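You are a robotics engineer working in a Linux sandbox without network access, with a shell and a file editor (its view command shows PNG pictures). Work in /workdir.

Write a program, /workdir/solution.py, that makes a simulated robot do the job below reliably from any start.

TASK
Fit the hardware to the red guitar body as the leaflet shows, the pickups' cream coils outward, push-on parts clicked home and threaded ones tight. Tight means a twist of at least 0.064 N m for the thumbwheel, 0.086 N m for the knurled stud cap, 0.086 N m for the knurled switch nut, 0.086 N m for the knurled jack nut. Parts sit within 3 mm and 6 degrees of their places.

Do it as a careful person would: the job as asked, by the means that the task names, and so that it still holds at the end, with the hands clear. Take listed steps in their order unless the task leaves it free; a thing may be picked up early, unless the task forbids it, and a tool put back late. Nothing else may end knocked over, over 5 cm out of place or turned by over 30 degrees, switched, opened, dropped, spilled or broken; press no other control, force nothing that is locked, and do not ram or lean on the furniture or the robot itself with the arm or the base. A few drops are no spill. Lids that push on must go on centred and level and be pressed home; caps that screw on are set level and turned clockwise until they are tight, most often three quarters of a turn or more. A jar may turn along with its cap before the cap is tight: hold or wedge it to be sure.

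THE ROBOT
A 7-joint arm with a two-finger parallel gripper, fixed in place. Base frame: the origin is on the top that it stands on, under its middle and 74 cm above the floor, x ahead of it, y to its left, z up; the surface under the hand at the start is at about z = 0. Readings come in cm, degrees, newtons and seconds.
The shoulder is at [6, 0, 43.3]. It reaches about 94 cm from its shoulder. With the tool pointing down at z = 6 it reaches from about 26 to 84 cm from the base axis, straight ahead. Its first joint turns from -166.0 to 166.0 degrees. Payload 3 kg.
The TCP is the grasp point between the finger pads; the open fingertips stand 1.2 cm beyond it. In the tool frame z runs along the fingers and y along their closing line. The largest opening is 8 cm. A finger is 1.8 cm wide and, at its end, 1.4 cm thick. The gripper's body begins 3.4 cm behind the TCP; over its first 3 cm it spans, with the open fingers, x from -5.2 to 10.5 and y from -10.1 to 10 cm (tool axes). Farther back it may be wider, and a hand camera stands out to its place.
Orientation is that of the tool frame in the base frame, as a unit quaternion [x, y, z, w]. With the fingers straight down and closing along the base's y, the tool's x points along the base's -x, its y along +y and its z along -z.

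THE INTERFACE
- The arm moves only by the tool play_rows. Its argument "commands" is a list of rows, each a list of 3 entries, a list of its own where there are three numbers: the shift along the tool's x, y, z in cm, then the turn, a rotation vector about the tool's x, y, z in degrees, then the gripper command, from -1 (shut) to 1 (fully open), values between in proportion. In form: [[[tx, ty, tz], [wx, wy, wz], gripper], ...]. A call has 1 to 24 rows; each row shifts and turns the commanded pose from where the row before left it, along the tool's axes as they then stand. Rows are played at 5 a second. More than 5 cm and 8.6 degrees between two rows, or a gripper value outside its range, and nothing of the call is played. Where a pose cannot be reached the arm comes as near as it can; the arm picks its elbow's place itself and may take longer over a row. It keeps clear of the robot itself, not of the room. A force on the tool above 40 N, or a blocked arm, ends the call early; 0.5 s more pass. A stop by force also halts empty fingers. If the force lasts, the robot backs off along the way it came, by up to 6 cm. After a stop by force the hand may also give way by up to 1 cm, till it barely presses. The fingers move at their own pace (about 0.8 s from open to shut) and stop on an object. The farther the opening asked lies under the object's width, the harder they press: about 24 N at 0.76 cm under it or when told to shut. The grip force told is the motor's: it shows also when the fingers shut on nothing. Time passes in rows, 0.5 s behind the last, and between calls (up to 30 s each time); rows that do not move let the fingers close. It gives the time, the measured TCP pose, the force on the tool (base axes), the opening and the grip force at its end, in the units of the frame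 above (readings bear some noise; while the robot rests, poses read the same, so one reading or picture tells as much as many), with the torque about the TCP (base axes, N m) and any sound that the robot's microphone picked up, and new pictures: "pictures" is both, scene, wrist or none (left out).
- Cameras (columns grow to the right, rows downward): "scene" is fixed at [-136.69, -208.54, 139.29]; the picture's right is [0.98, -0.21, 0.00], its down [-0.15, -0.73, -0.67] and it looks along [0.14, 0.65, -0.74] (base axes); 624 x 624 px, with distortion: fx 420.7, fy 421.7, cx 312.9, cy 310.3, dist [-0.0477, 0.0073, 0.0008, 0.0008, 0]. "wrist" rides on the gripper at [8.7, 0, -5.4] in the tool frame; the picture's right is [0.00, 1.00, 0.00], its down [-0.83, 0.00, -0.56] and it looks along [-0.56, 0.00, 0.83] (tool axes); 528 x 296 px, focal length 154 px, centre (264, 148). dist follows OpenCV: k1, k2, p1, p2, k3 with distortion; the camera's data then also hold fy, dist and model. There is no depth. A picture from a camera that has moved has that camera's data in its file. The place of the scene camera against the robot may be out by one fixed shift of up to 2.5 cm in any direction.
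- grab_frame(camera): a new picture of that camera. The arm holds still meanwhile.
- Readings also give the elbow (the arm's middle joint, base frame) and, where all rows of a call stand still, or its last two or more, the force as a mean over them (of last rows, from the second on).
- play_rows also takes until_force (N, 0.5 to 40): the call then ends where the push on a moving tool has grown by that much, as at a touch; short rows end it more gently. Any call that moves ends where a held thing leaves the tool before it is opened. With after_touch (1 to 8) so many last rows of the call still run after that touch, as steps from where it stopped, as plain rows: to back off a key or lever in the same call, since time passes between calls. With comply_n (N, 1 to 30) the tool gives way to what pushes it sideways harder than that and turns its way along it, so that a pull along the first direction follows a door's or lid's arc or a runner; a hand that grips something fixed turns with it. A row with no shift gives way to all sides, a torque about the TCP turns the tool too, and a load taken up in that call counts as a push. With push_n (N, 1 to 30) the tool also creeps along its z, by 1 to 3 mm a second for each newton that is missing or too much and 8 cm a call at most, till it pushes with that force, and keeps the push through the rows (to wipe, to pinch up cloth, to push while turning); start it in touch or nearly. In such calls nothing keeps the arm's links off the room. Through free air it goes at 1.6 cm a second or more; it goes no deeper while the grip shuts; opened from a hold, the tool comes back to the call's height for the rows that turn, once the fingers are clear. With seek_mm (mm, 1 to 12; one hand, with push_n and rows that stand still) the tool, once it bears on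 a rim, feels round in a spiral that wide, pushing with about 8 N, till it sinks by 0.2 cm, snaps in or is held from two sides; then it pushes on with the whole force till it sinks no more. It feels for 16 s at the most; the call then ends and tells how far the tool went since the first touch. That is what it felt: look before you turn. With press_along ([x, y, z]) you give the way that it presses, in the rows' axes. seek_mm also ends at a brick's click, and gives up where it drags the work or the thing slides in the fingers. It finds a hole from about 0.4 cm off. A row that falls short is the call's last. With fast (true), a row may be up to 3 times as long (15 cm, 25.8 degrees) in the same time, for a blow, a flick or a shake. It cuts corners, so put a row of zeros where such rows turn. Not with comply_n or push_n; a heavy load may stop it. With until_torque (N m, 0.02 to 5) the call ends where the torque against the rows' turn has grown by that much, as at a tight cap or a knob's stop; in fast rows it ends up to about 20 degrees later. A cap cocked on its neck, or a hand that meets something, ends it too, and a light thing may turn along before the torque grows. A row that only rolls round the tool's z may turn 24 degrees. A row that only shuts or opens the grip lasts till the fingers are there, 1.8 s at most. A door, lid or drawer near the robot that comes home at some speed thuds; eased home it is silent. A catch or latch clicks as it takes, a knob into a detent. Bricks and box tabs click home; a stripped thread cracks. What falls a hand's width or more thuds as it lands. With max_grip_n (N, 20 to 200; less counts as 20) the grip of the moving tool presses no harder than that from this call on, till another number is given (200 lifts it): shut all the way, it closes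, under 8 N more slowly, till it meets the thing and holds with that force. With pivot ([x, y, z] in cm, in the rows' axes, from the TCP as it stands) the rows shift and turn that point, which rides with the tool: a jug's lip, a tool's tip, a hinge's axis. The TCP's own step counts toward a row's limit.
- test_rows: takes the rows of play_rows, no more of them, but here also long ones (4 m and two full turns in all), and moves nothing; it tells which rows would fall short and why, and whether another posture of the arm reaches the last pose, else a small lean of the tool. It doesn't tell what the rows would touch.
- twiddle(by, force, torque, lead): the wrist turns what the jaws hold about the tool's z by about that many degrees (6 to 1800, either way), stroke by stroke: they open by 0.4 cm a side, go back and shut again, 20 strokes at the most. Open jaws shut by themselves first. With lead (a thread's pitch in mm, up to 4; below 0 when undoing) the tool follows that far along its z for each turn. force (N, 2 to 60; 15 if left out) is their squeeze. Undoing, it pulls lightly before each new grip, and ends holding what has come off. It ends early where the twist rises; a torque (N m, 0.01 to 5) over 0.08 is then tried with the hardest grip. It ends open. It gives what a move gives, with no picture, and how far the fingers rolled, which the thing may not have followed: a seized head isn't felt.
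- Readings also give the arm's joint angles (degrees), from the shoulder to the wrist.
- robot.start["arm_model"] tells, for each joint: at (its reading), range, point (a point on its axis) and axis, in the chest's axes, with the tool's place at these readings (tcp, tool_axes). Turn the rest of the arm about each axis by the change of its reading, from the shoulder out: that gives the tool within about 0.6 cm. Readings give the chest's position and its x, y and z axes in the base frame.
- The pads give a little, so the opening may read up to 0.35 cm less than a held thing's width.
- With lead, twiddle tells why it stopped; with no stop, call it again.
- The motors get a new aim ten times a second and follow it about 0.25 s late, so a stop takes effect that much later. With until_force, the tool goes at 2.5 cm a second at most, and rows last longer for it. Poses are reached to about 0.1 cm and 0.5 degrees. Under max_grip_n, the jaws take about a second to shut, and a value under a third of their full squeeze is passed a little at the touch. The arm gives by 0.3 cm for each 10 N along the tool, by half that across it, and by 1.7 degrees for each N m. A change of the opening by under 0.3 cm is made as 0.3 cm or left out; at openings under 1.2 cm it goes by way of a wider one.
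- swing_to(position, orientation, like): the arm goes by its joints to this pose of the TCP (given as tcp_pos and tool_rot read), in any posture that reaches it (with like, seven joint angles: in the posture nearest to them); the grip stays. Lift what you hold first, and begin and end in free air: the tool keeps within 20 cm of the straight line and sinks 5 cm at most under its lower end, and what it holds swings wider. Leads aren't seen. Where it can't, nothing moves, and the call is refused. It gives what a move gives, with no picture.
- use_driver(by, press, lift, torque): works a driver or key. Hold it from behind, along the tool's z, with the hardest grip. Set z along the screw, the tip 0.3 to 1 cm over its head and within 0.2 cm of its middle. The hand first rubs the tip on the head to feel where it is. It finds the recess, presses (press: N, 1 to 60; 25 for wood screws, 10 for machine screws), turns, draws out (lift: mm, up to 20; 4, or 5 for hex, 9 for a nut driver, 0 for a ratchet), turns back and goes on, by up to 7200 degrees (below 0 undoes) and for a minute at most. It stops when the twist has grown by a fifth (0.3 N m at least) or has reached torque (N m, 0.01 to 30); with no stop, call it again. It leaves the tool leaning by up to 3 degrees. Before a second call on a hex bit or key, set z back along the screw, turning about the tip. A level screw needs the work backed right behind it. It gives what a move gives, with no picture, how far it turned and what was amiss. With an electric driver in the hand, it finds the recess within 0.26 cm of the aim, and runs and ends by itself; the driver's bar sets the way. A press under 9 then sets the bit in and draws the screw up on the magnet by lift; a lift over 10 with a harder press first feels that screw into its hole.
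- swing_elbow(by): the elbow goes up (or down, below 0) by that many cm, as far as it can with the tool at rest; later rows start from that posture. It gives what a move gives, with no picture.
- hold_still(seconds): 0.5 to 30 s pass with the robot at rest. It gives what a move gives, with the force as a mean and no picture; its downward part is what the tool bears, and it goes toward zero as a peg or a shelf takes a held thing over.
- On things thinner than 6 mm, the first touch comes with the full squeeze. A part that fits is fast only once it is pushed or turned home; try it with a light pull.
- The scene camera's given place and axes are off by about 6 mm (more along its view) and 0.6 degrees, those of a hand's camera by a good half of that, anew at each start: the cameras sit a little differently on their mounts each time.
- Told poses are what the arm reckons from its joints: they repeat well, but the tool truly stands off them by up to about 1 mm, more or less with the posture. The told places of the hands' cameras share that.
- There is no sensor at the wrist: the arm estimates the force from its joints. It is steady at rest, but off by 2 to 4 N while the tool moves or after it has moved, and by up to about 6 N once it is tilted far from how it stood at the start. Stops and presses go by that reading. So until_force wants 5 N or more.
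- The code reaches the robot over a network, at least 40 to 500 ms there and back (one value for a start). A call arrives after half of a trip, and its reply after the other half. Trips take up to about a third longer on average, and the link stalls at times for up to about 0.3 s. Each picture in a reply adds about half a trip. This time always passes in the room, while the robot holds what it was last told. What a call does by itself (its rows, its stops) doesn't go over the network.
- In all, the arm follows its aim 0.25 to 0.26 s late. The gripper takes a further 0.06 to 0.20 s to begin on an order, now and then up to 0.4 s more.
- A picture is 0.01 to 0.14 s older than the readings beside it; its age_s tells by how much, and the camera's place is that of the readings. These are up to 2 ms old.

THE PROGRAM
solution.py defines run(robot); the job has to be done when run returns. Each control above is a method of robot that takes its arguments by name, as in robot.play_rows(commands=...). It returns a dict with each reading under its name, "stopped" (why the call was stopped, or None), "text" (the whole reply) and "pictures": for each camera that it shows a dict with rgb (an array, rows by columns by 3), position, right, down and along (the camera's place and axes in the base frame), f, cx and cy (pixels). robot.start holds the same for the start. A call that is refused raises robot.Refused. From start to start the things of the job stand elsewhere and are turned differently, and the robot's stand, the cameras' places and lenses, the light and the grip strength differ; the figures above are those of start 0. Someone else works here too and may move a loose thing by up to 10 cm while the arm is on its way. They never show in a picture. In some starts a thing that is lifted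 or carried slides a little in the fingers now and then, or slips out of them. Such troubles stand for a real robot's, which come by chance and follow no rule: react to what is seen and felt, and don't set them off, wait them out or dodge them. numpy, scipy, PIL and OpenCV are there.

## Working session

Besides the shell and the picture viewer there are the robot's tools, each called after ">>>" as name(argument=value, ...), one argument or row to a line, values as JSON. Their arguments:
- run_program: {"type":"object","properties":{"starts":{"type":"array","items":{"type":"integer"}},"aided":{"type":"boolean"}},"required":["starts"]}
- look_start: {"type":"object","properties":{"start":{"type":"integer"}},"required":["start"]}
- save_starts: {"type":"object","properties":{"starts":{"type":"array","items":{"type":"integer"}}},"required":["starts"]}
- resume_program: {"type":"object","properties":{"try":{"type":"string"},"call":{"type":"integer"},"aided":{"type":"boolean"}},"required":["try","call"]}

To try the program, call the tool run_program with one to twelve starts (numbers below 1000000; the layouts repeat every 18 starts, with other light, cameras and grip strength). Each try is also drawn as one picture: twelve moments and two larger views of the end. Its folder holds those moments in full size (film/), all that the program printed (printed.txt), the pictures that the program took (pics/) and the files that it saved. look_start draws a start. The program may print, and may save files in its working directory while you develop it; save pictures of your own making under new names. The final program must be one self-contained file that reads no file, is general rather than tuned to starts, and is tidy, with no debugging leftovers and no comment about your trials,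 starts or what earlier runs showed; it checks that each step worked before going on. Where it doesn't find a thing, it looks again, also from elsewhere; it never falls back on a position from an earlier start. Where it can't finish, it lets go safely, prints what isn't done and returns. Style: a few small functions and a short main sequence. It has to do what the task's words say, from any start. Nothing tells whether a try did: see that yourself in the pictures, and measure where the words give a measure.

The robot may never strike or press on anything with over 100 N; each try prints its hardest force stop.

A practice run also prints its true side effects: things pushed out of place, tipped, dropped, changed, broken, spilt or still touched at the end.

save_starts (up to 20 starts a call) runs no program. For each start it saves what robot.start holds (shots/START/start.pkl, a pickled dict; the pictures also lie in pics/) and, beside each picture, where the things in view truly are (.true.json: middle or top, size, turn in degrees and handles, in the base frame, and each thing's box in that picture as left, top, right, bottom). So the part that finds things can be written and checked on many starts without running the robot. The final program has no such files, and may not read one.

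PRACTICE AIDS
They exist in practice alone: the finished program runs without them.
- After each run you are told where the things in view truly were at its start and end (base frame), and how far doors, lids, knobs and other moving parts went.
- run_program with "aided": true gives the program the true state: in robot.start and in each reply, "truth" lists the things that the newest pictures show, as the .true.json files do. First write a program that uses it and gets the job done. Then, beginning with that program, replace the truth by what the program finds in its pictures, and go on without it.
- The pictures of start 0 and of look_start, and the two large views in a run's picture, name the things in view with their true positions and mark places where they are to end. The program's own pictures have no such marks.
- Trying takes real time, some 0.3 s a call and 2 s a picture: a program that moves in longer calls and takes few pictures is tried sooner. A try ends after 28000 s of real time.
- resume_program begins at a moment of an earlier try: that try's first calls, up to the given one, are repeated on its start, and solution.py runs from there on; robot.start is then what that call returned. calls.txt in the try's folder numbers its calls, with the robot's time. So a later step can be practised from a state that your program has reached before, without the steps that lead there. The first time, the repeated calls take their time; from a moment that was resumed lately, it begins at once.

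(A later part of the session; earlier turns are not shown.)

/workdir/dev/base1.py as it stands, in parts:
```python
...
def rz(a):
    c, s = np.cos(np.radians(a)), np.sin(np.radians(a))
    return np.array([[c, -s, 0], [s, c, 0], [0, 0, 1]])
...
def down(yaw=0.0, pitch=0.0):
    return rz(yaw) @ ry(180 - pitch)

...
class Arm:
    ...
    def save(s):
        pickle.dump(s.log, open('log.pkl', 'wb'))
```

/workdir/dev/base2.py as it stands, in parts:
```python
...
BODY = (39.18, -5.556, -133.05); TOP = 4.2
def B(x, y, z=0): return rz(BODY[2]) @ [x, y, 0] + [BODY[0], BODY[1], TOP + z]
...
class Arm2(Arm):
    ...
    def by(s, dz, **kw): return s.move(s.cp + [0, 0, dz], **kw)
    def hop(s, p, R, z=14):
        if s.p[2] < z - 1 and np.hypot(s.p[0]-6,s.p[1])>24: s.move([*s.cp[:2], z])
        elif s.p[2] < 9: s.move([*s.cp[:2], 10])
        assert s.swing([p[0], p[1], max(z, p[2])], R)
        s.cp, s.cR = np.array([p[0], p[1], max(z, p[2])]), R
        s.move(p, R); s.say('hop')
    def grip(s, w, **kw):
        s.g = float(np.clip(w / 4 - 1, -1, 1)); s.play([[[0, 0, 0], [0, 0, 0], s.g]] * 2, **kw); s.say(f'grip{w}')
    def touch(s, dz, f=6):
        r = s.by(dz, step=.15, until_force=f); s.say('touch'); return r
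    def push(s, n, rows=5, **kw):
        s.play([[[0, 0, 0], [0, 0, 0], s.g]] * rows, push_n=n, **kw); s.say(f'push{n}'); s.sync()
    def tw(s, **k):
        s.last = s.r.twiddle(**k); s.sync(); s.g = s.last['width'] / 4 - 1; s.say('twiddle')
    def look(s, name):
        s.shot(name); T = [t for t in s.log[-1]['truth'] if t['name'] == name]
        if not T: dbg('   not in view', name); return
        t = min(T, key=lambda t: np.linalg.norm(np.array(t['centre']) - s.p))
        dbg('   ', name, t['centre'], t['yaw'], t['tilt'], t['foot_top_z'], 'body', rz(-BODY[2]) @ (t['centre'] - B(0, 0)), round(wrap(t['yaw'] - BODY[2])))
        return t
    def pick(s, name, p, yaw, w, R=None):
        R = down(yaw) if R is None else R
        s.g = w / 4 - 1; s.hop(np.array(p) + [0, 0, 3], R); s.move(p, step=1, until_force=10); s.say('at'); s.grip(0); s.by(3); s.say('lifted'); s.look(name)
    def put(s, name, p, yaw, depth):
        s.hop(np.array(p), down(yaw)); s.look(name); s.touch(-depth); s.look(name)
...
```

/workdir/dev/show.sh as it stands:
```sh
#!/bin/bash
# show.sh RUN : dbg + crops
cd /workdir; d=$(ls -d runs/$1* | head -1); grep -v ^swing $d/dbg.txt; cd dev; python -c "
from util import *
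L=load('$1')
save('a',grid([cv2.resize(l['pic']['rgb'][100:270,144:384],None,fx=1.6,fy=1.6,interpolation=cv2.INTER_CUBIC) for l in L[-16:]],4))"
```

```bash
cd /workdir; dev/show.sh 020 | sed 's/stopped in row/row/; s/the force on the tool changed by as much as was.*/F/'
```

```text
hop      t5.9 [  1.36 -24.82   5.1 ] cmd [  1.38 -24.78   5.1 ] F [-1.5, 0.0, 0.2] w 5.51 gf 0.1  
         t7.0 [  6.1  -18.31   5.05] cmd [  6.1 -18.3   5.1] F [-1.8, -1.1, 0.2] w 5.51 gf 0.1  
at       t8.8 [  6.06 -18.34   2.05] cmd [  6.1 -18.3   2.1] F [-0.2, -1.4, -0.7] w 5.51 gf 0.0  
grip0    t10.3 [  6.06 -18.34   2.06] cmd [  6.1 -18.3   2.1] F [-0.1, -1.3, -0.3] w 3.81 gf 32.5  
    pickup [1.4, -24.8, 2.2] 144.0 0 [1.1, 3.4] body [ 39.85 -14.47  -2.  ] -83
hop      t16.6 [ -0.   -38.02   2.97] cmd [  0. -38.   3.] F [-2.1, 0.0, -0.4] w 3.81 gf 32.6  
touch    t18.9 [  0.04 -37.95   2.05] cmd [  0.   -38.     2.05] F [-2.9, -0.9, 1.2] w 3.81 gf 32.0 row 8: F
grip5.5  t20.2 [  0.04 -37.95   2.05] cmd [  0.   -38.     2.05] F [-2.9, -1.3, 0.6] w 5.51 gf 0.1  
    pickup [0.1, -37.9, 1.2] 144.0 0 [0.0, 2.3] body [50.31 -6.48 -3.  ] -83
hop      t25.7 [  0.12 -37.86   5.61] cmd [  0.1 -37.9   5.6] F [-0.8, -1.1, -2.2] w 5.51 gf 0.0  
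at       t27.6 [  0.1  -37.88   2.58] cmd [  0.1 -37.9   2.6] F [-1.1, -0.9, -1.7] w 5.51 gf 0.0  
grip0    t29.5 [  0.1  -37.88   2.58] cmd [  0.1 -37.9   2.6] F [-1.4, -0.3, 0.1] w 3.77 gf 31.9  
lifted   t30.4 [  0.07 -37.87   5.58] cmd [  0.1 -37.9   5.6] F [-1.9, 0.0, -4.0] w 3.77 gf 31.8  
    pickup [0.1, -37.9, 4.1] 144.0 0 [3.0, 5.3] body [50.31 -6.48 -0.1 ] -83
hop      t36.5 [ 33.24 -11.92   7.31] cmd [ 33.25 -11.91   7.3 ] F [-1.5, -2.2, -2.2] w 3.77 gf 31.5  
    pickup [33.3, -11.9, 5.8] -133.0 0 [4.7, 7.0] body [8.65 0.03 1.6 ] 0
touch    t40.5 [ 33.26 -11.93   5.51] cmd [ 33.25 -11.91   5.51] F [-2.2, -1.2, -2.0] w 3.77 gf 31.6 row 16: F
    pickup [33.3, -11.9, 4.1] -133.0 0 [2.9, 5.2] body [ 8.65  0.03 -0.1 ] 0
grip4.8  t41.9 [ 33.26 -11.92   5.51] cmd [ 33.25 -11.91   5.51] F [-1.8, -1.5, -2.3] w 4.78 gf 0.1  
    pickup [33.3, -11.9, 4.1] -133.0 0 [2.9, 5.2] body [ 8.65  0.03 -0.1 ] 0
grip0    t44.6 [ 33.25 -11.88   8.47] cmd [ 33.25 -11.91   8.51] F [-1.9, -0.8, -1.1] w 0.0 gf 24.8  
touch    t48.4 [ 33.28 -11.91   6.41] cmd [ 33.25 -11.91   6.41] F [-2.1, -0.1, -0.3] w 0.0 gf 25.0 row 16: F
push20   t50.6 [ 33.28 -11.91   6.41] cmd [ 33.25 -11.91   6.41] F [-3.0, 1.9, 19.5] w 0.0 gf 25.0  
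    pickup [33.3, -11.9, 4.1] -133.0 0 [2.9, 5.2] body [ 8.65  0.03 -0.1 ] 0
hop      t56.2 [ 25.11 -37.05   6.  ] cmd [ 25.1  -37.     5.95] F [-1.8, 0.3, -1.9] w 3.4 gf 0.0  
    pickup ring [25.1, -37.0, 2.1] -47.0 0 [1.7, 2.4] body [32.59 11.18 -2.1 ] 86
in       t58.2 [ 25.12 -36.97   2.96] cmd [ 25.1  -37.     2.95] F [-0.8, -0.3, -1.3] w 3.4 gf 0.1  
    pickup ring [25.7, -37.6, 2.1] -47.0 0 [1.7, 2.4] body [32.62 12.02 -2.1 ] 86
hop      t66.8 [ 25.67 -37.63   5.92] cmd [ 25.7 -37.6   5.9] F [-2.2, 0.0, -1.5] w 5.41 gf 0.1  
at       t68.6 [ 25.68 -37.57   2.91] cmd [ 25.7 -37.6   2.9] F [-2.5, 0.5, -0.7] w 5.41 gf 0.0  
grip0    t70.4 [ 25.67 -37.57   2.91] cmd [ 25.7 -37.6   2.9] F [-2.5, 0.5, -0.6] w 4.51 gf 32.4  
lifted   t71.3 [ 25.73 -37.56   5.88] cmd [ 25.7 -37.6   5.9] F [-2.0, -1.2, -2.4] w 4.51 gf 31.9  
    pickup ring [25.7, -37.6, 5.1] -47.0 0 [4.7, 5.4] body [32.62 12.02  0.9 ] 86
hop      t76.4 [ 33.26 -11.96   7.19] cmd [ 33.25 -11.91   7.2 ] F [-2.4, 0.8, -2.3] w 4.51 gf 31.8  
    pickup ring [33.3, -11.9, 6.3] 47.0 0 [6.0, 6.7] body [8.65 0.03 2.1 ] -180
touch    t80.1 [ 33.25 -11.89   5.52] cmd [ 33.25 -11.91   5.52] F [-0.6, -0.7, -2.7] w 4.51 gf 31.2 row 14: F
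    pickup ring [33.3, -11.9, 4.7] 47.0 0 [4.3, 5.0] body [8.65 0.03 0.5 ] -180
grip5.6  t81.7 [ 33.24 -11.9    5.51] cmd [ 33.25 -11.91   5.52] F [-0.4, -0.8, -2.9] w 5.61 gf 0.1  
    pickup ring [33.3, -11.9, 4.7] 47.0 0 [4.3, 5.0] body [8.65 0.03 0.5 ] -180
grip3.4  t84.2 [ 33.27 -11.87   8.48] cmd [ 33.25 -11.91   8.52] F [-1.7, -0.8, -3.4] w 3.42 gf 0.0  
touch    t88.0 [ 33.23 -11.88   6.41] cmd [ 33.25 -11.91   6.41] F [0.0, -0.2, -1.1] w 3.42 gf 0.0 row 16: F
push20   t90.3 [ 33.23 -11.89   6.39] cmd [ 33.25 -11.91   6.41] F [-1.5, 2.5, 19.2] w 3.42 gf 0.1  
    pickup ring [33.3, -11.9, 4.7] 47.0 0 [4.3, 5.0] body [8.65 0.03 0.5 ] -180
hop      t95.9 [66.17  4.6   5.78] cmd [66.11  4.61  5.75] F [-1.8, 0.0, -1.4] w 4.61 gf 0.0  
at       t97.8 [66.13  4.63  2.79] cmd [66.11  4.61  2.75] F [-1.8, -0.7, -0.8] w 4.61 gf 0.1  
grip0    t99.8 [66.11  4.63  2.77] cmd [66.11  4.61  2.75] F [-1.8, -0.7, -0.8] w 3.33 gf 31.7  
lifted   t100.6 [66.06  4.62  5.74] cmd [66.11  4.61  5.75] F [-2.6, -0.8, -2.1] w 3.33 gf 32.2  
    control plate [70.0, 8.5, 4.8] -135.0 0 [4.7, 4.9] body [-31.31  12.93   0.6 ] -2
hop      t105.8 [34.07  3.69  6.91] cmd [34.05  3.71  6.95] F [-1.3, -1.7, -2.0] w 3.33 gf 32.0  
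    control plate [37.2, 8.1, 5.9] -126.0 0 [5.8, 6.1] body [ -8.63 -10.77   1.7 ] 7
touch    t109.3 [34.08  3.73  5.41] cmd [34.05  3.71  5.41] F [-2.1, -1.4, -2.3] w 3.33 gf 32.1 row 14: F
    control plate [37.2, 8.2, 4.5] -125.0 0 [4.3, 4.6] body [ -8.7  -10.84   0.3 ] 8
grip4.4  t110.8 [34.08  3.72  5.41] cmd [34.05  3.71  5.41] F [-1.7, -1.6, -2.4] w 4.44 gf 0.0  
    control plate [37.2, 8.2, 4.3] -125.0 0 [4.2, 4.4] body [ -8.7  -10.84   0.1 ] 8
hop      t116.6 [  4.71 -46.42   4.69] cmd [  4.7 -46.4   4.7] F [-1.3, 0.7, -1.3] w 4.05 gf 0.0  
at       t118.4 [  4.73 -46.4    1.72] cmd [  4.7 -46.4   1.7] F [-3.3, 0.4, -2.1] w 4.05 gf 0.1  
grip0    t119.7 [  4.73 -46.4    1.73] cmd [  4.7 -46.4   1.7] F [-3.4, 0.3, -2.0] w 2.31 gf 31.4  
lifted   t120.7 [  4.71 -46.39   4.72] cmd [  4.7 -46.4   4.7] F [-1.1, -0.8, -3.2] w 2.31 gf 31.6  
    tone knob [4.7, -46.4, 3.7] 35.0 0 [3.0, 4.4] body [53.38  2.69 -0.5 ] 168
hop      t127.3 [40.67 13.13  7.62] cmd [40.66 13.12  7.6 ] F [-1.9, -0.4, -2.4] w 2.31 gf 31.7  
    tone knob [40.7, 13.1, 6.6] 145.0 0 [5.9, 7.3] body [-14.67 -11.62   2.4 ] -82
touch    t129.3 [40.64 13.12  7.01] cmd [40.66 13.12  7.01] F [-1.9, -0.7, -2.7] w 2.31 gf 32.1 row 6: F
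    tone knob [40.7, 13.1, 6.0] 145.0 0 [5.3, 6.7] body [-14.67 -11.62   1.8 ] -82
push10   t131.2 [40.64 13.1   6.3 ] cmd [40.66 13.12  7.01] F [-6.4, -2.2, 9.3] w 2.31 gf 31.8  heard: snap
grip3.4  t132.8 [40.63 13.1   6.29] cmd [40.64 13.1   6.3 ] F [-2.6, -0.3, -1.8] w 3.42 gf 0.0  
    tone knob [40.7, 13.1, 5.3] 145.0 0 [4.6, 6.0] body [-14.67 -11.62   1.1 ] -82
grip0    t135.3 [40.66 13.1   8.89] cmd [40.64 13.1   9.3 ] F [-2.6, 0.5, -2.4] w 0.0 gf 24.6  
touch    t138.7 [40.68 13.12  7.22] cmd [40.64 13.1   7.22] F [-3.0, 1.0, -0.2] w 0.0 gf 24.9 row 14: F
push20   t140.9 [40.68 13.12  7.22] cmd [40.64 13.1   7.22] F [-8.4, -0.9, 19.8] w 0.0 gf 23.8  
    tone knob [40.7, 13.1, 5.3] 145.0 0 [4.6, 6.0] body [-14.67 -11.62   1.1 ] -82
```

View /workdir/pics/a.png

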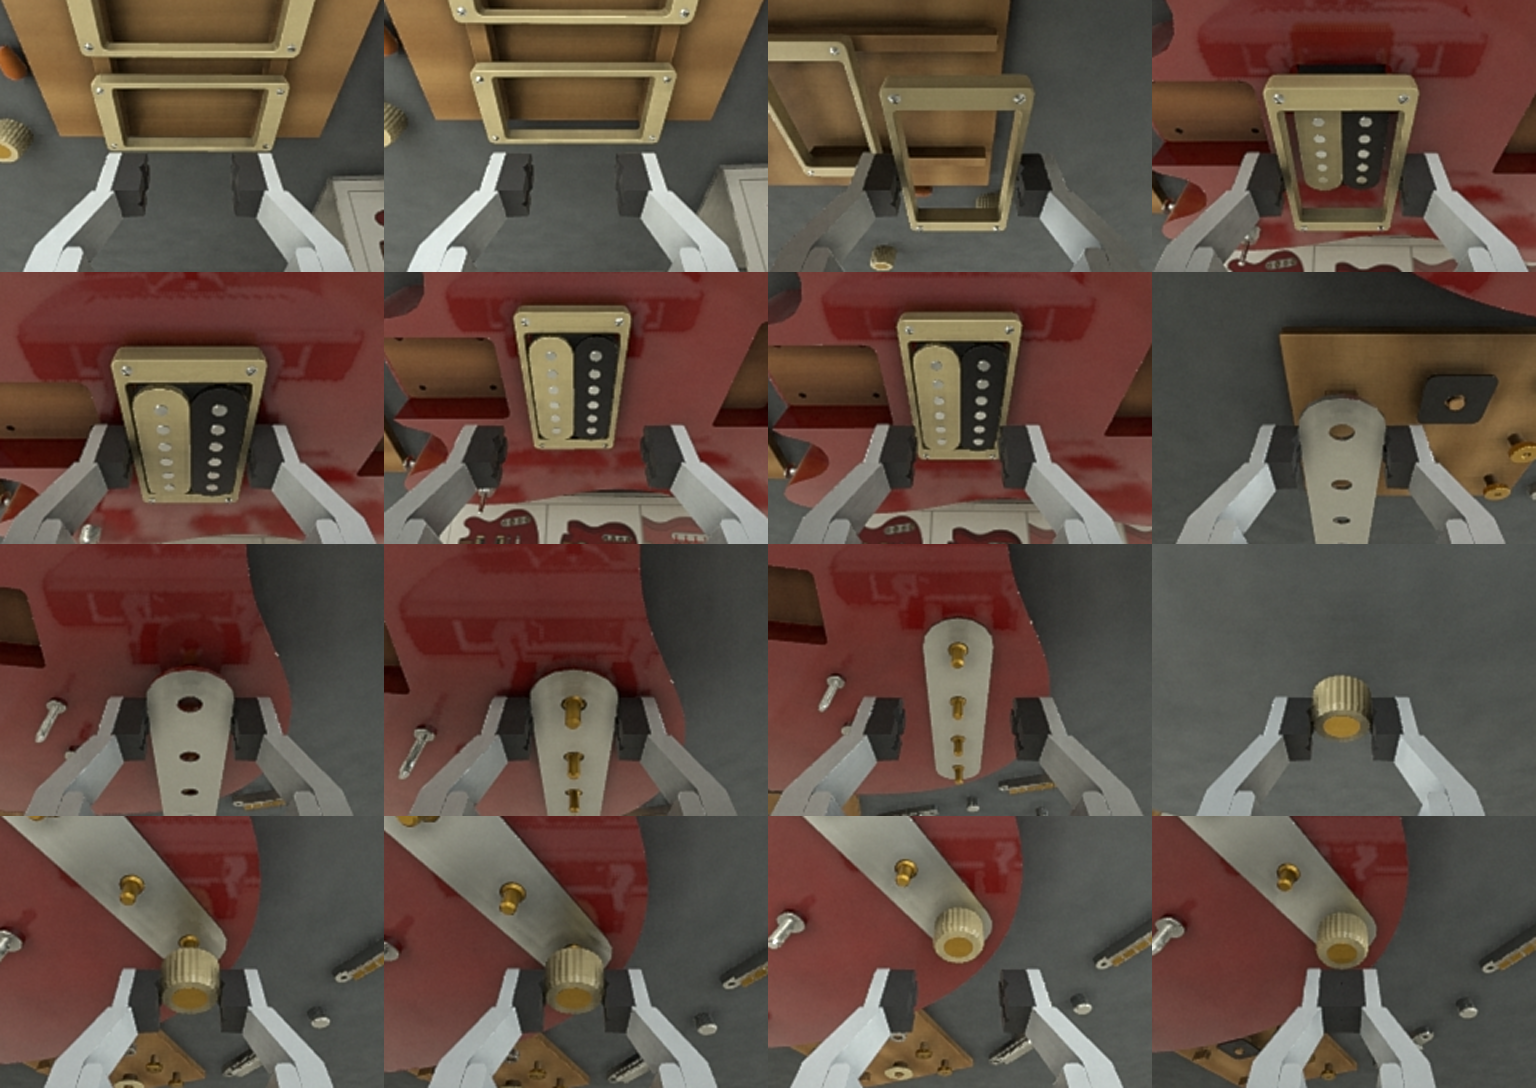

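```bash
cd /workdir
python -c "
import cv2;
for i in range(3): print(cv2.imread(f'pics/leaf{i}.png').shape)"
```

```text
(1600, 1760, 3)
(1600, 1760, 3)
(1600, 1760, 3)
```

View /workdir/pics/leaf1.png

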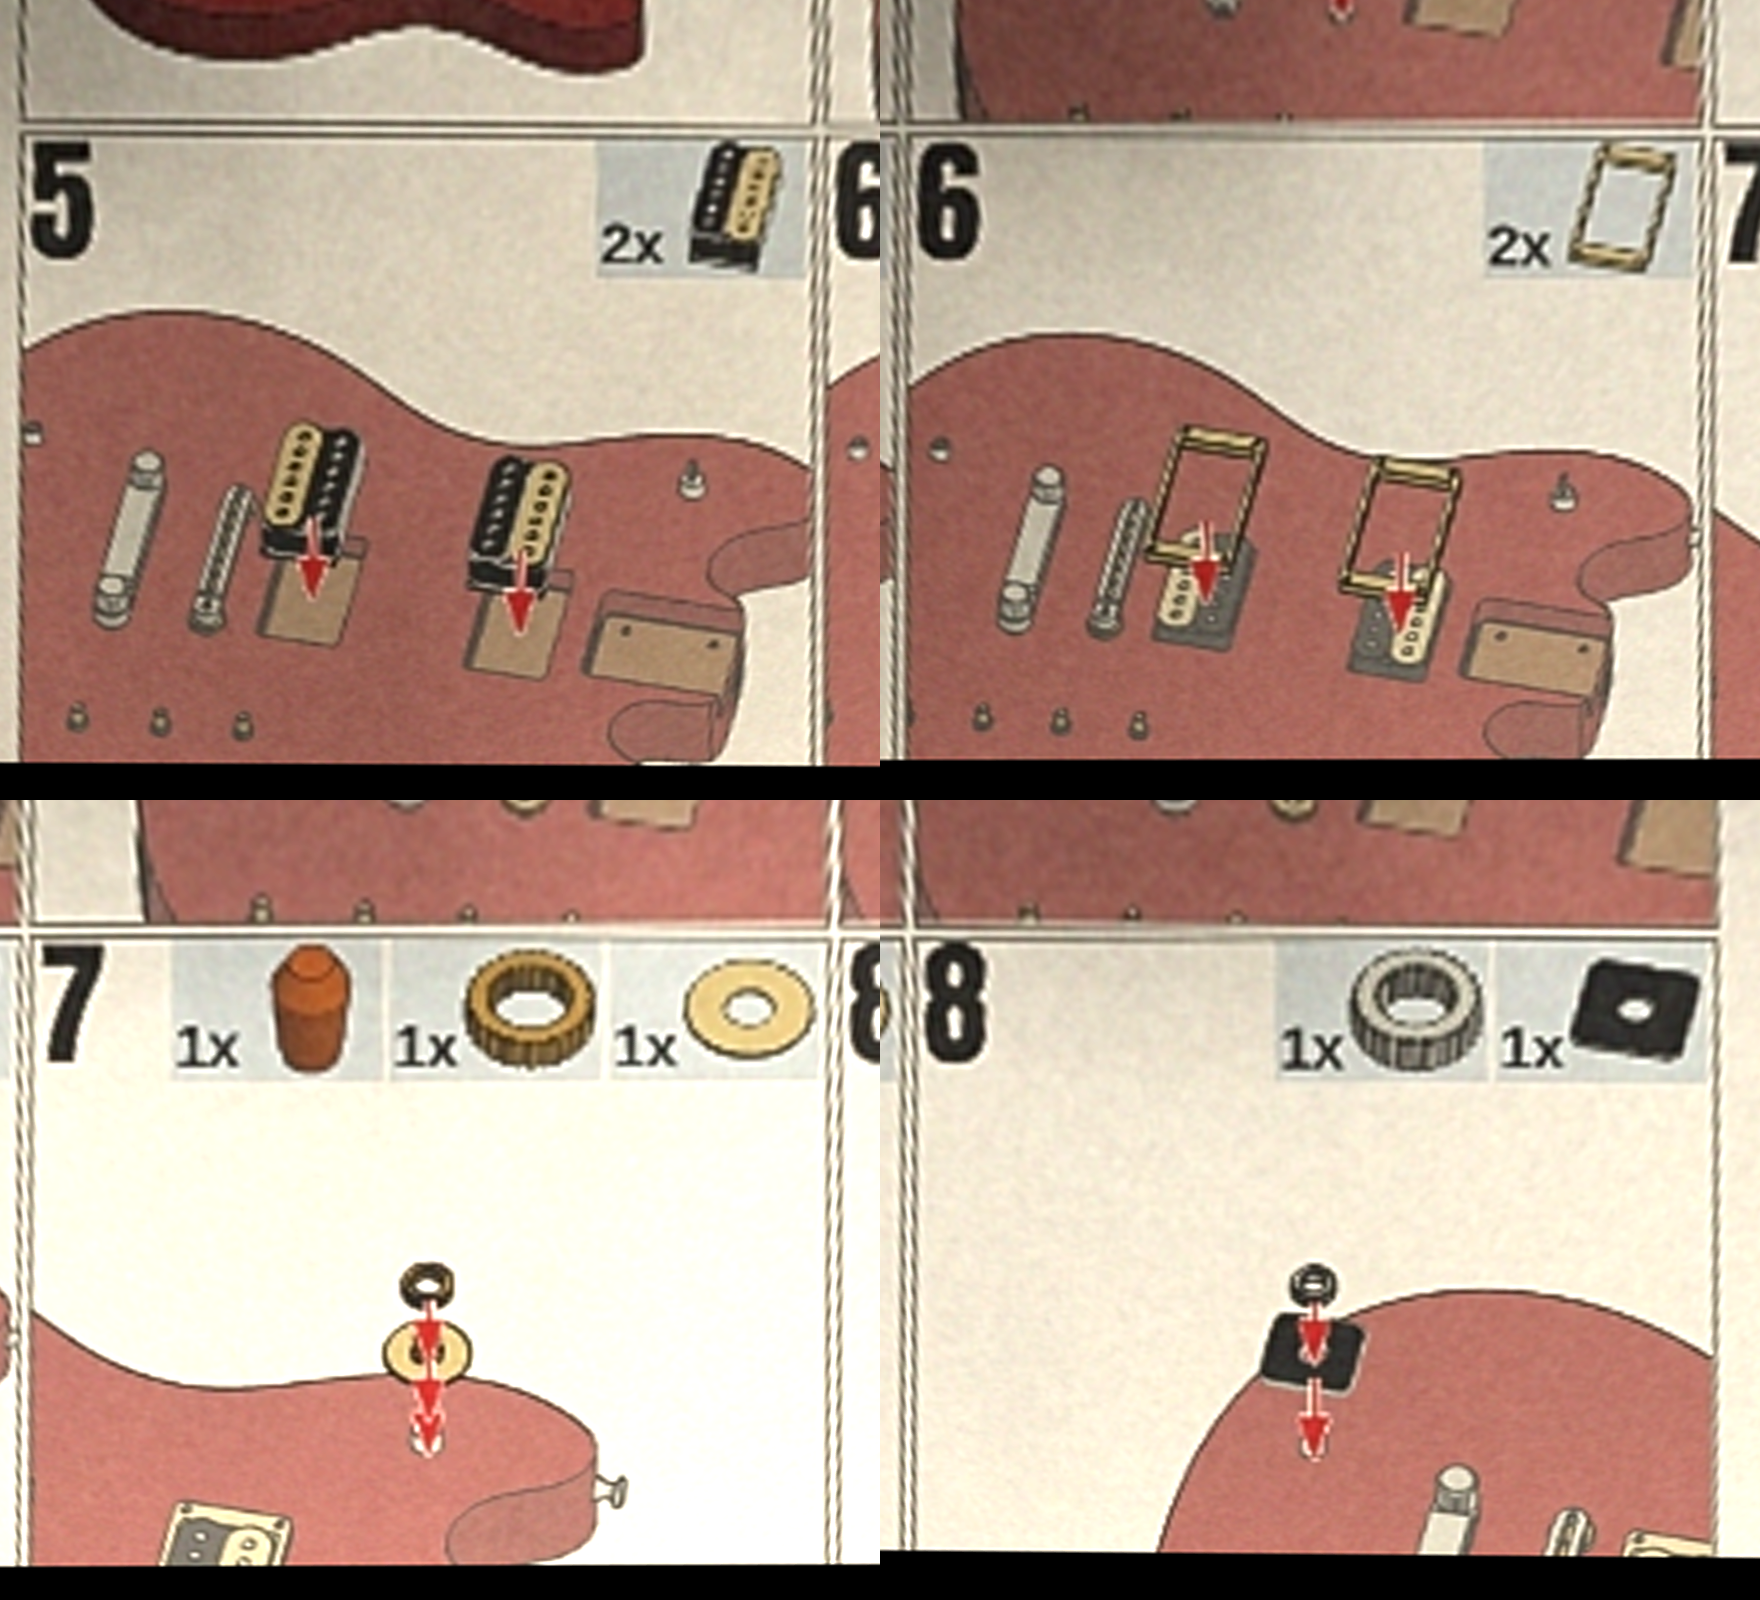

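```bash
cd /workdir; cat dev/base1.py dev/base2.py > solution.py; cat >> solution.py <<'E'
def press(a, name, f=20):
    a.by(3); a.look(name); a.grip(0); a.touch(-4); a.push(f, 8); a.by(2); a.look(name)
def screw(a, name, lead):
    a.push(5); a.look(name)
    for i in range(6):
        a.tw(by=360, force=60, torque=.11, lead=lead); a.look(name)
        if a.last['stopped']: break
    a.by(3); a.look(name)
def run(robot):
    a = Arm2(robot); Y = BODY[2]; a.g = -1
    try:
        a.g = 7.2 / 4 - 1; a.hop(B(8.69, 0, 3), down(Y + 180)); a.touch(-2); a.push(10, 8); a.push(30, 8); a.by(2); a.look('pickup ring')
        a.grip(0); a.touch(-3); a.push(30, 8); a.by(3); a.look('pickup')
        a.hop(B(-1.53, 0, 2), down(Y + 180)); a.touch(-3); a.by(4)
        a.hop([22, -27 - 2.5 * 0 + 5.5 * 0 - 0, 5] * np.array([1, 1, 1]) + np.array([-7.5, -8.5, 0]), down(-47)); a.touch(-4); a.by(3)
        a.pick('jack plate', [62.6, 9.5, 2.8], 45, 4.8)
        a.put('jack plate', B(-16.7, 6.6, .83 + 1.1 + .5), Y + 180, 1.5)
        a.grip(4.6); a.by(3); a.look('jack plate')
        a.pick('knurled jack nut', [58.3, 13.1, 2.8], 15, 3.2)
        a.put('knurled jack nut', B(-16.7, 6.6, .83 + 1.1 + .5), 0, 1.5)
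        screw(a, 'knurled jack nut', .8); a.look('jack plate')
        a.pick('switch disc', [68.2, 15.2, 2.8], 45, 4.6)
        a.put('switch disc', B(15.09, 9.95, 2.15 + 1.1 + .5), -45, 2.8)
        a.grip(4.4); a.by(3); a.look('switch disc')
        a.pick('knurled switch nut', [20.1, -25.7, 2.8], -47, 3.4)
        a.put('knurled switch nut', B(15.09, 9.95, 2.15 + 1.1 + .5), -45, 2.8)
        screw(a, 'knurled switch nut', .8)
        u = rz(-137) @ [1, 0, 0]
        a.pick('switch tip', np.array([17.0, -41.7, 1.3]) + u * .35, -137, 3.5)
        a.hop([28, 25, 2.], down(20)); a.touch(-1); a.grip(3.5); a.by(3); a.look('switch tip')
    finally:
        a.save()
E
```

```text
(no output)
```

>>> resume_program(
  try="020_start14",
  call=103,
  aided=true,
)

```text
start 14: the program ran to its end; ended at 647 s after 128 calls; force stops 0; side effects: none; picture: runs/021_start14/film.png
truly, at the start (base frame, cm): guitar body middle [39.1, -5.6, 3.2], turned -133.0 degrees; pickup middle [6.1, -18.3, 1.2], turned 144.0 degrees; pickup middle [-10.9, -16.3, 1.2], turned -44.0 degrees; tailpiece middle [59.6, 27.0, 0.7], turned 169.0 degrees; saddle bridge middle [40.3, 27.9, 0.7], turned -15.0 degrees; control plate middle [70.0, 8.5, 1.8], turned -135.0 degrees; switch disc middle [68.2, 15.2, 1.8], turned -135.0 degrees; jack plate middle [62.6, 9.5, 1.8], turned -135.0 degrees; pickup ring middle [21.1, -32.7, 2.1], turned -47.0 degrees; pickup ring middle [25.1, -37.0, 2.1], turned -47.0 degrees; knurled stud cap middle [49.5, 28.7, 0.6], turned -33.0 degrees; knurled stud cap middle [43.7, 37.3, 0.6], turned 21.0 degrees; knurled jack nut middle [58.3, 13.1, 2.0], turned -135.0 degrees; parts board middle [66.1, 12.4, 1.1], turned -135.0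 degrees
truly, at the end (base frame, cm): guitar body middle [39.1, -5.6, 3.2], turned -133.0 degrees; pickup middle [33.2, -11.9, 4.1], turned -133.0 degrees; pickup middle [-10.9, -16.3, 1.2], turned -44.0 degrees; tailpiece middle [59.6, 27.0, 0.7], turned 169.0 degrees; saddle bridge middle [40.3, 27.9, 0.7], turned -15.0 degrees; control plate middle [37.3, 8.2, 4.3], turned -126.0 degrees; pickup ring middle [21.1, -32.7, 2.1], turned -47.0 degrees; pickup ring middle [33.2, -11.9, 4.6], turned 47.0 degrees; knurled stud cap middle [49.5, 28.7, 0.6], turned -33.0 degrees; knurled stud cap middle [43.7, 37.3, 0.6], turned 21.0 degrees; tone knob middle [40.7, 13.1, 5.3], turned 145.0 degrees; switch tip middle [27.6, 24.9, 0.5], turned 39.0 degrees; parts board middle [66.1, 12.4, 1.1], turned -135.0 degrees
```

```bash
cd /workdir; sed -i "s#grep -v ^swing \$d/dbg.txt#grep -v '^swing\\\\|^hop\\\\|^lifted' \$d/dbg.txt | sed 's/stopped in row/row/; s/the force on the tool changed by as much as was.*/F/; s/ cmd \\\\[[^]]*\\\\]//'#" dev/show.sh; dev/show.sh $(ls runs | tail -1)
```

```text
touch    t149.8 [ 33.28 -11.91   6.26] F [-0.8, -1.2, -1.2] w 7.22 gf 0.3 row 9: F
push10   t152.0 [ 33.26 -11.91   6.24] F [1.0, 0.0, 6.3] w 7.22 gf 0.1  
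push30   t154.3 [ 33.28 -11.9    6.1 ] F [-3.7, -1.6, 29.2] w 7.22 gf 0.1  heard: snap
    pickup ring [33.2, -11.9, 4.6] 47.0 0 [4.2, 4.9] body [ 8.72 -0.04  0.4 ] -180
grip0    t157.3 [ 33.28 -11.88   7.12] F [-1.2, -0.6, -1.3] w 0.0 gf 23.5  
touch    t159.4 [ 33.27 -11.86   6.4 ] F [-2.5, -1.2, -1.6] w 0.0 gf 23.8 row 7: F
push30   t161.7 [ 33.27 -11.86   6.39] F [-5.5, -2.2, 27.9] w 0.0 gf 23.3  
    pickup [33.2, -11.9, 4.1] -133.0 0 [2.9, 5.2] body [ 8.72 -0.04 -0.1 ] 0
touch    t170.6 [40.26 -4.45  4.12] F [0.5, -0.5, -1.9] w 0.0 gf 23.8 row 17: F
touch    t182.3 [ 14.51 -35.57   2.  ] F [-0.8, -1.5, -1.8] w 0.0 gf 23.7 row 22: F
at       t190.4 [62.61  9.51  2.77] F [-1.0, -0.9, -2.0] w 4.76 gf 0.0  
grip0    t192.1 [62.61  9.51  2.76] F [-1.0, -0.8, -2.1] w 3.54 gf 31.8  
    jack plate [62.6, 9.5, 4.8] -135.0 0 [4.7, 4.9] body [-26.99   6.84   0.6 ] -2
    jack plate [55.4, 2.2, 5.6] -133.0 1 [5.5, 5.7] body [-16.74   6.56   1.4 ] 0
touch    t199.8 [55.46  2.17  5.42] F [-2.1, -0.9, -1.0] w 3.54 gf 31.9 row 10: F
    jack plate [55.5, 2.1, 4.4] -133.0 0 [4.3, 4.5] body [-16.74   6.7    0.2 ] 0
grip4.6  t201.3 [55.46  2.17  5.42] F [-2.0, -0.8, -1.0] w 4.62 gf 0.1  
    jack plate [55.4, 2.2, 4.3] -133.0 0 [4.2, 4.4] body [-16.74   6.56   0.1 ] 0
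at       t208.3 [58.3  13.06  2.8 ] F [-2.0, -0.6, -1.7] w 3.23 gf 0.1  
grip0    t209.8 [58.3  13.06  2.8 ] F [-1.9, -0.7, -1.8] w 1.6 gf 32.1  
    knurled jack nut [58.3, 13.1, 5.0] -135.0 0 [4.7, 5.3] body [-26.69   1.24   0.8 ] -2
    knurled jack nut [55.4, 2.2, 5.8] -150.0 0 [5.5, 6.1] body [-16.74   6.56   1.6 ] -17
touch    t216.5 [55.37  2.14  5.99] F [-2.3, -0.9, -1.9] w 1.6 gf 31.9 row 6: F
    knurled jack nut [55.4, 2.2, 5.2] -149.0 0 [4.9, 5.5] body [-16.74   6.56   1.  ] -16
push5    t218.3 [55.38  2.14  5.99] F [-4.2, -0.5, 2.8] w 1.6 gf 31.5  
    knurled jack nut [55.4, 2.2, 5.2] -149.0 0 [4.9, 5.5] body [-16.74   6.56   1.  ] -16
twiddle  t247.8 [55.33  2.18  5.89] F [-1.4, -1.4, -1.5] w 2.6 gf 0.0  fingers rolled: 360.0 / strokes: 4
    knurled jack nut [55.4, 2.2, 5.1] -147.0 0 [4.8, 5.4] body [-16.74   6.56   0.9 ] -14
twiddle  t277.4 [55.44  2.14  5.83] F [-1.4, 0.3, -2.2] w 2.6 gf 0.0  fingers rolled: 360.0 / strokes: 4
    knurled jack nut [55.4, 2.2, 5.0] -146.0 0 [4.7, 5.3] body [-16.74   6.56   0.8 ] -13
twiddle  t307.3 [55.37  2.14  5.83] F [-1.4, 0.1, -2.0] w 2.57 gf 0.0  fingers rolled: 360.0 / strokes: 4
    knurled jack nut [55.4, 2.2, 4.9] -145.0 0 [4.6, 5.2] body [-16.74   6.56   0.7 ] -12
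twiddle  t336.6 [55.34  2.15  5.8 ] F [-1.0, -0.8, -0.4] w 2.57 gf 0.1  fingers rolled: 360.0 / strokes: 4
    knurled jack nut [55.4, 2.2, 4.9] -144.0 0 [4.6, 5.2] body [-16.74   6.56   0.7 ] -11
twiddle  t366.1 [55.49  2.13  5.77] F [-0.9, 1.1, -1.2] w 2.57 gf 0.1  fingers rolled: 360.0 / strokes: 4
    knurled jack nut [55.4, 2.1, 4.8] -144.0 0 [4.5, 5.1] body [-16.67   6.63   0.6 ] -11
twiddle  t395.9 [55.41  2.1   5.7 ] F [-0.6, -0.2, -3.1] w 2.57 gf 0.0  fingers rolled: 360.0 / strokes: 4
    knurled jack nut [55.4, 2.1, 4.7] -144.0 0 [4.4, 5.0] body [-16.67   6.63   0.5 ] -11
    knurled jack nut [55.4, 2.1, 4.7] -144.0 0 [4.4, 5.0] body [-16.67   6.63   0.5 ] -11
    jack plate [55.5, 2.1, 4.3] -133.0 0 [4.2, 4.4] body [-16.74   6.7    0.1 ] 0
at       t403.2 [68.19 15.18  2.81] F [-1.0, -1.1, -1.3] w 4.56 gf 0.1  
grip0    t404.7 [68.18 15.17  2.81] F [-1.0, -1.1, -1.2] w 3.25 gf 31.6  
    switch disc [68.2, 15.2, 4.8] -135.0 0 [4.7, 4.9] body [-34.98   7.04   0.6 ] -2
    switch disc [36.2, -23.3, 6.9] 135.0 0 [6.8, 7.0] body [15.    9.94  2.7 ] -92
touch    t415.1 [ 36.17 -23.39   5.43] F [-1.5, -1.2, -2.0] w 3.25 gf 31.7 row 19: F
    switch disc [36.2, -23.4, 4.4] 135.0 0 [4.3, 4.5] body [15.07 10.    0.2 ] -92
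grip4.4  t416.7 [ 36.17 -23.39   5.43] F [-1.6, -1.4, -1.9] w 4.35 gf 0.0  
    switch disc [36.2, -23.4, 4.3] 135.0 0 [4.2, 4.4] body [15.07 10.    0.1 ] -92
at       t424.9 [ 20.09 -25.73   2.77] F [-0.1, -0.9, -2.3] w 3.35 gf 0.1  
grip0    t426.1 [ 20.09 -25.73   2.77] F [0.0, -0.9, -2.1] w 1.87 gf 31.1  
    knurled switch nut [20.1, -25.7, 5.1] -137.0 0 [4.8, 5.4] body [27.75 -0.19  0.9 ] -4
    knurled switch nut [36.2, -23.3, 7.2] -135.0 0 [6.9, 7.5] body [15.    9.94  3.  ] -2
touch    t435.1 [ 36.1  -23.38   6.01] F [-0.9, 0.6, -2.2] w 1.87 gf 32.1 row 15: F
    knurled switch nut [36.1, -23.4, 5.3] -136.0 0 [5.0, 5.6] body [15.14  9.93  1.1 ] -3
push5    t436.9 [ 36.1  -23.38   6.01] F [-2.2, 1.5, 3.9] w 1.87 gf 32.3  
    knurled switch nut [36.1, -23.4, 5.3] -136.0 0 [5.0, 5.6] body [15.14  9.93  1.1 ] -3
twiddle  t466.8 [ 36.07 -23.37   5.82] F [-1.3, -0.5, -2.1] w 2.98 gf 0.0  fingers rolled: 360.0 / strokes: 4
    knurled switch nut [36.1, -23.4, 5.2] -136.0 0 [4.9, 5.5] body [15.14  9.93  1.  ] -3
twiddle  t496.3 [ 36.14 -23.41   5.71] F [-1.1, 0.1, -2.9] w 2.98 gf 0.0  fingers rolled: 360.0 / strokes: 4
    knurled switch nut [36.1, -23.4, 5.1] -136.0 0 [4.8, 5.4] body [15.14  9.93  0.9 ] -3
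twiddle  t525.9 [ 36.13 -23.4    5.57] F [-1.3, -1.4, -2.2] w 2.98 gf 0.1  fingers rolled: 360.0 / strokes: 4
    knurled switch nut [36.1, -23.4, 5.0] -136.0 0 [4.7, 5.3] body [15.14  9.93  0.8 ] -3
twiddle  t557.9 [ 36.09 -23.37   5.58] F [-1.2, -0.6, -2.8] w 2.98 gf 0.1  fingers rolled: 360.0 / strokes: 4
    knurled switch nut [36.1, -23.4, 4.9] -135.0 0 [4.6, 5.2] body [15.14  9.93  0.7 ] -2
twiddle  t588.7 [ 36.1  -23.33   5.62] F [-1.1, 1.3, -1.3] w 3.06 gf 0.0  fingers rolled: 360.0 / strokes: 4
    knurled switch nut [36.1, -23.4, 4.8] -135.0 0 [4.5, 5.1] body [15.14  9.93  0.6 ] -2
twiddle  t625.8 [ 36.14 -23.42   5.62] F [-2.3, 0.9, -2.7] w 3.04 gf 0.1 the twist at the wrist rose to the torque asked for fingers rolled: 333.0 / strokes: 5 / stopped: the twist at the wrist rose to the torque asked for
    knurled switch nut [36.1, -23.4, 4.7] -135.0 0 [4.4, 5.0] body [15.14  9.93  0.5 ] -2
    knurled switch nut [36.1, -23.4, 4.7] -135.0 0 [4.4, 5.0] body [15.14  9.93  0.5 ] -2
at       t633.3 [ 16.72 -41.96   1.32] F [-0.8, -0.5, -1.3] w 3.54 gf 0.0  
grip0    t634.7 [ 16.72 -41.96   1.31] F [-0.6, -0.6, -1.3] w 1.68 gf 31.4  
    switch tip [17.0, -41.6, 3.6] -120.0 89 [2.9, 4.3] body [41.48  8.4  -0.6 ] 13
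touch    t644.7 [27.97 25.    1.23] F [-1.8, 1.0, -0.7] w 1.68 gf 32.1 row 7: F
grip3.5  t646.0 [27.97 25.    1.23] F [-1.9, 1.0, -1.6] w 3.49 gf 0.1  
    switch tip [27.6, 24.9, 0.5] 39.0 85 [-0.3, 1.2] body [-14.35 -29.25  -3.7 ] 172
```

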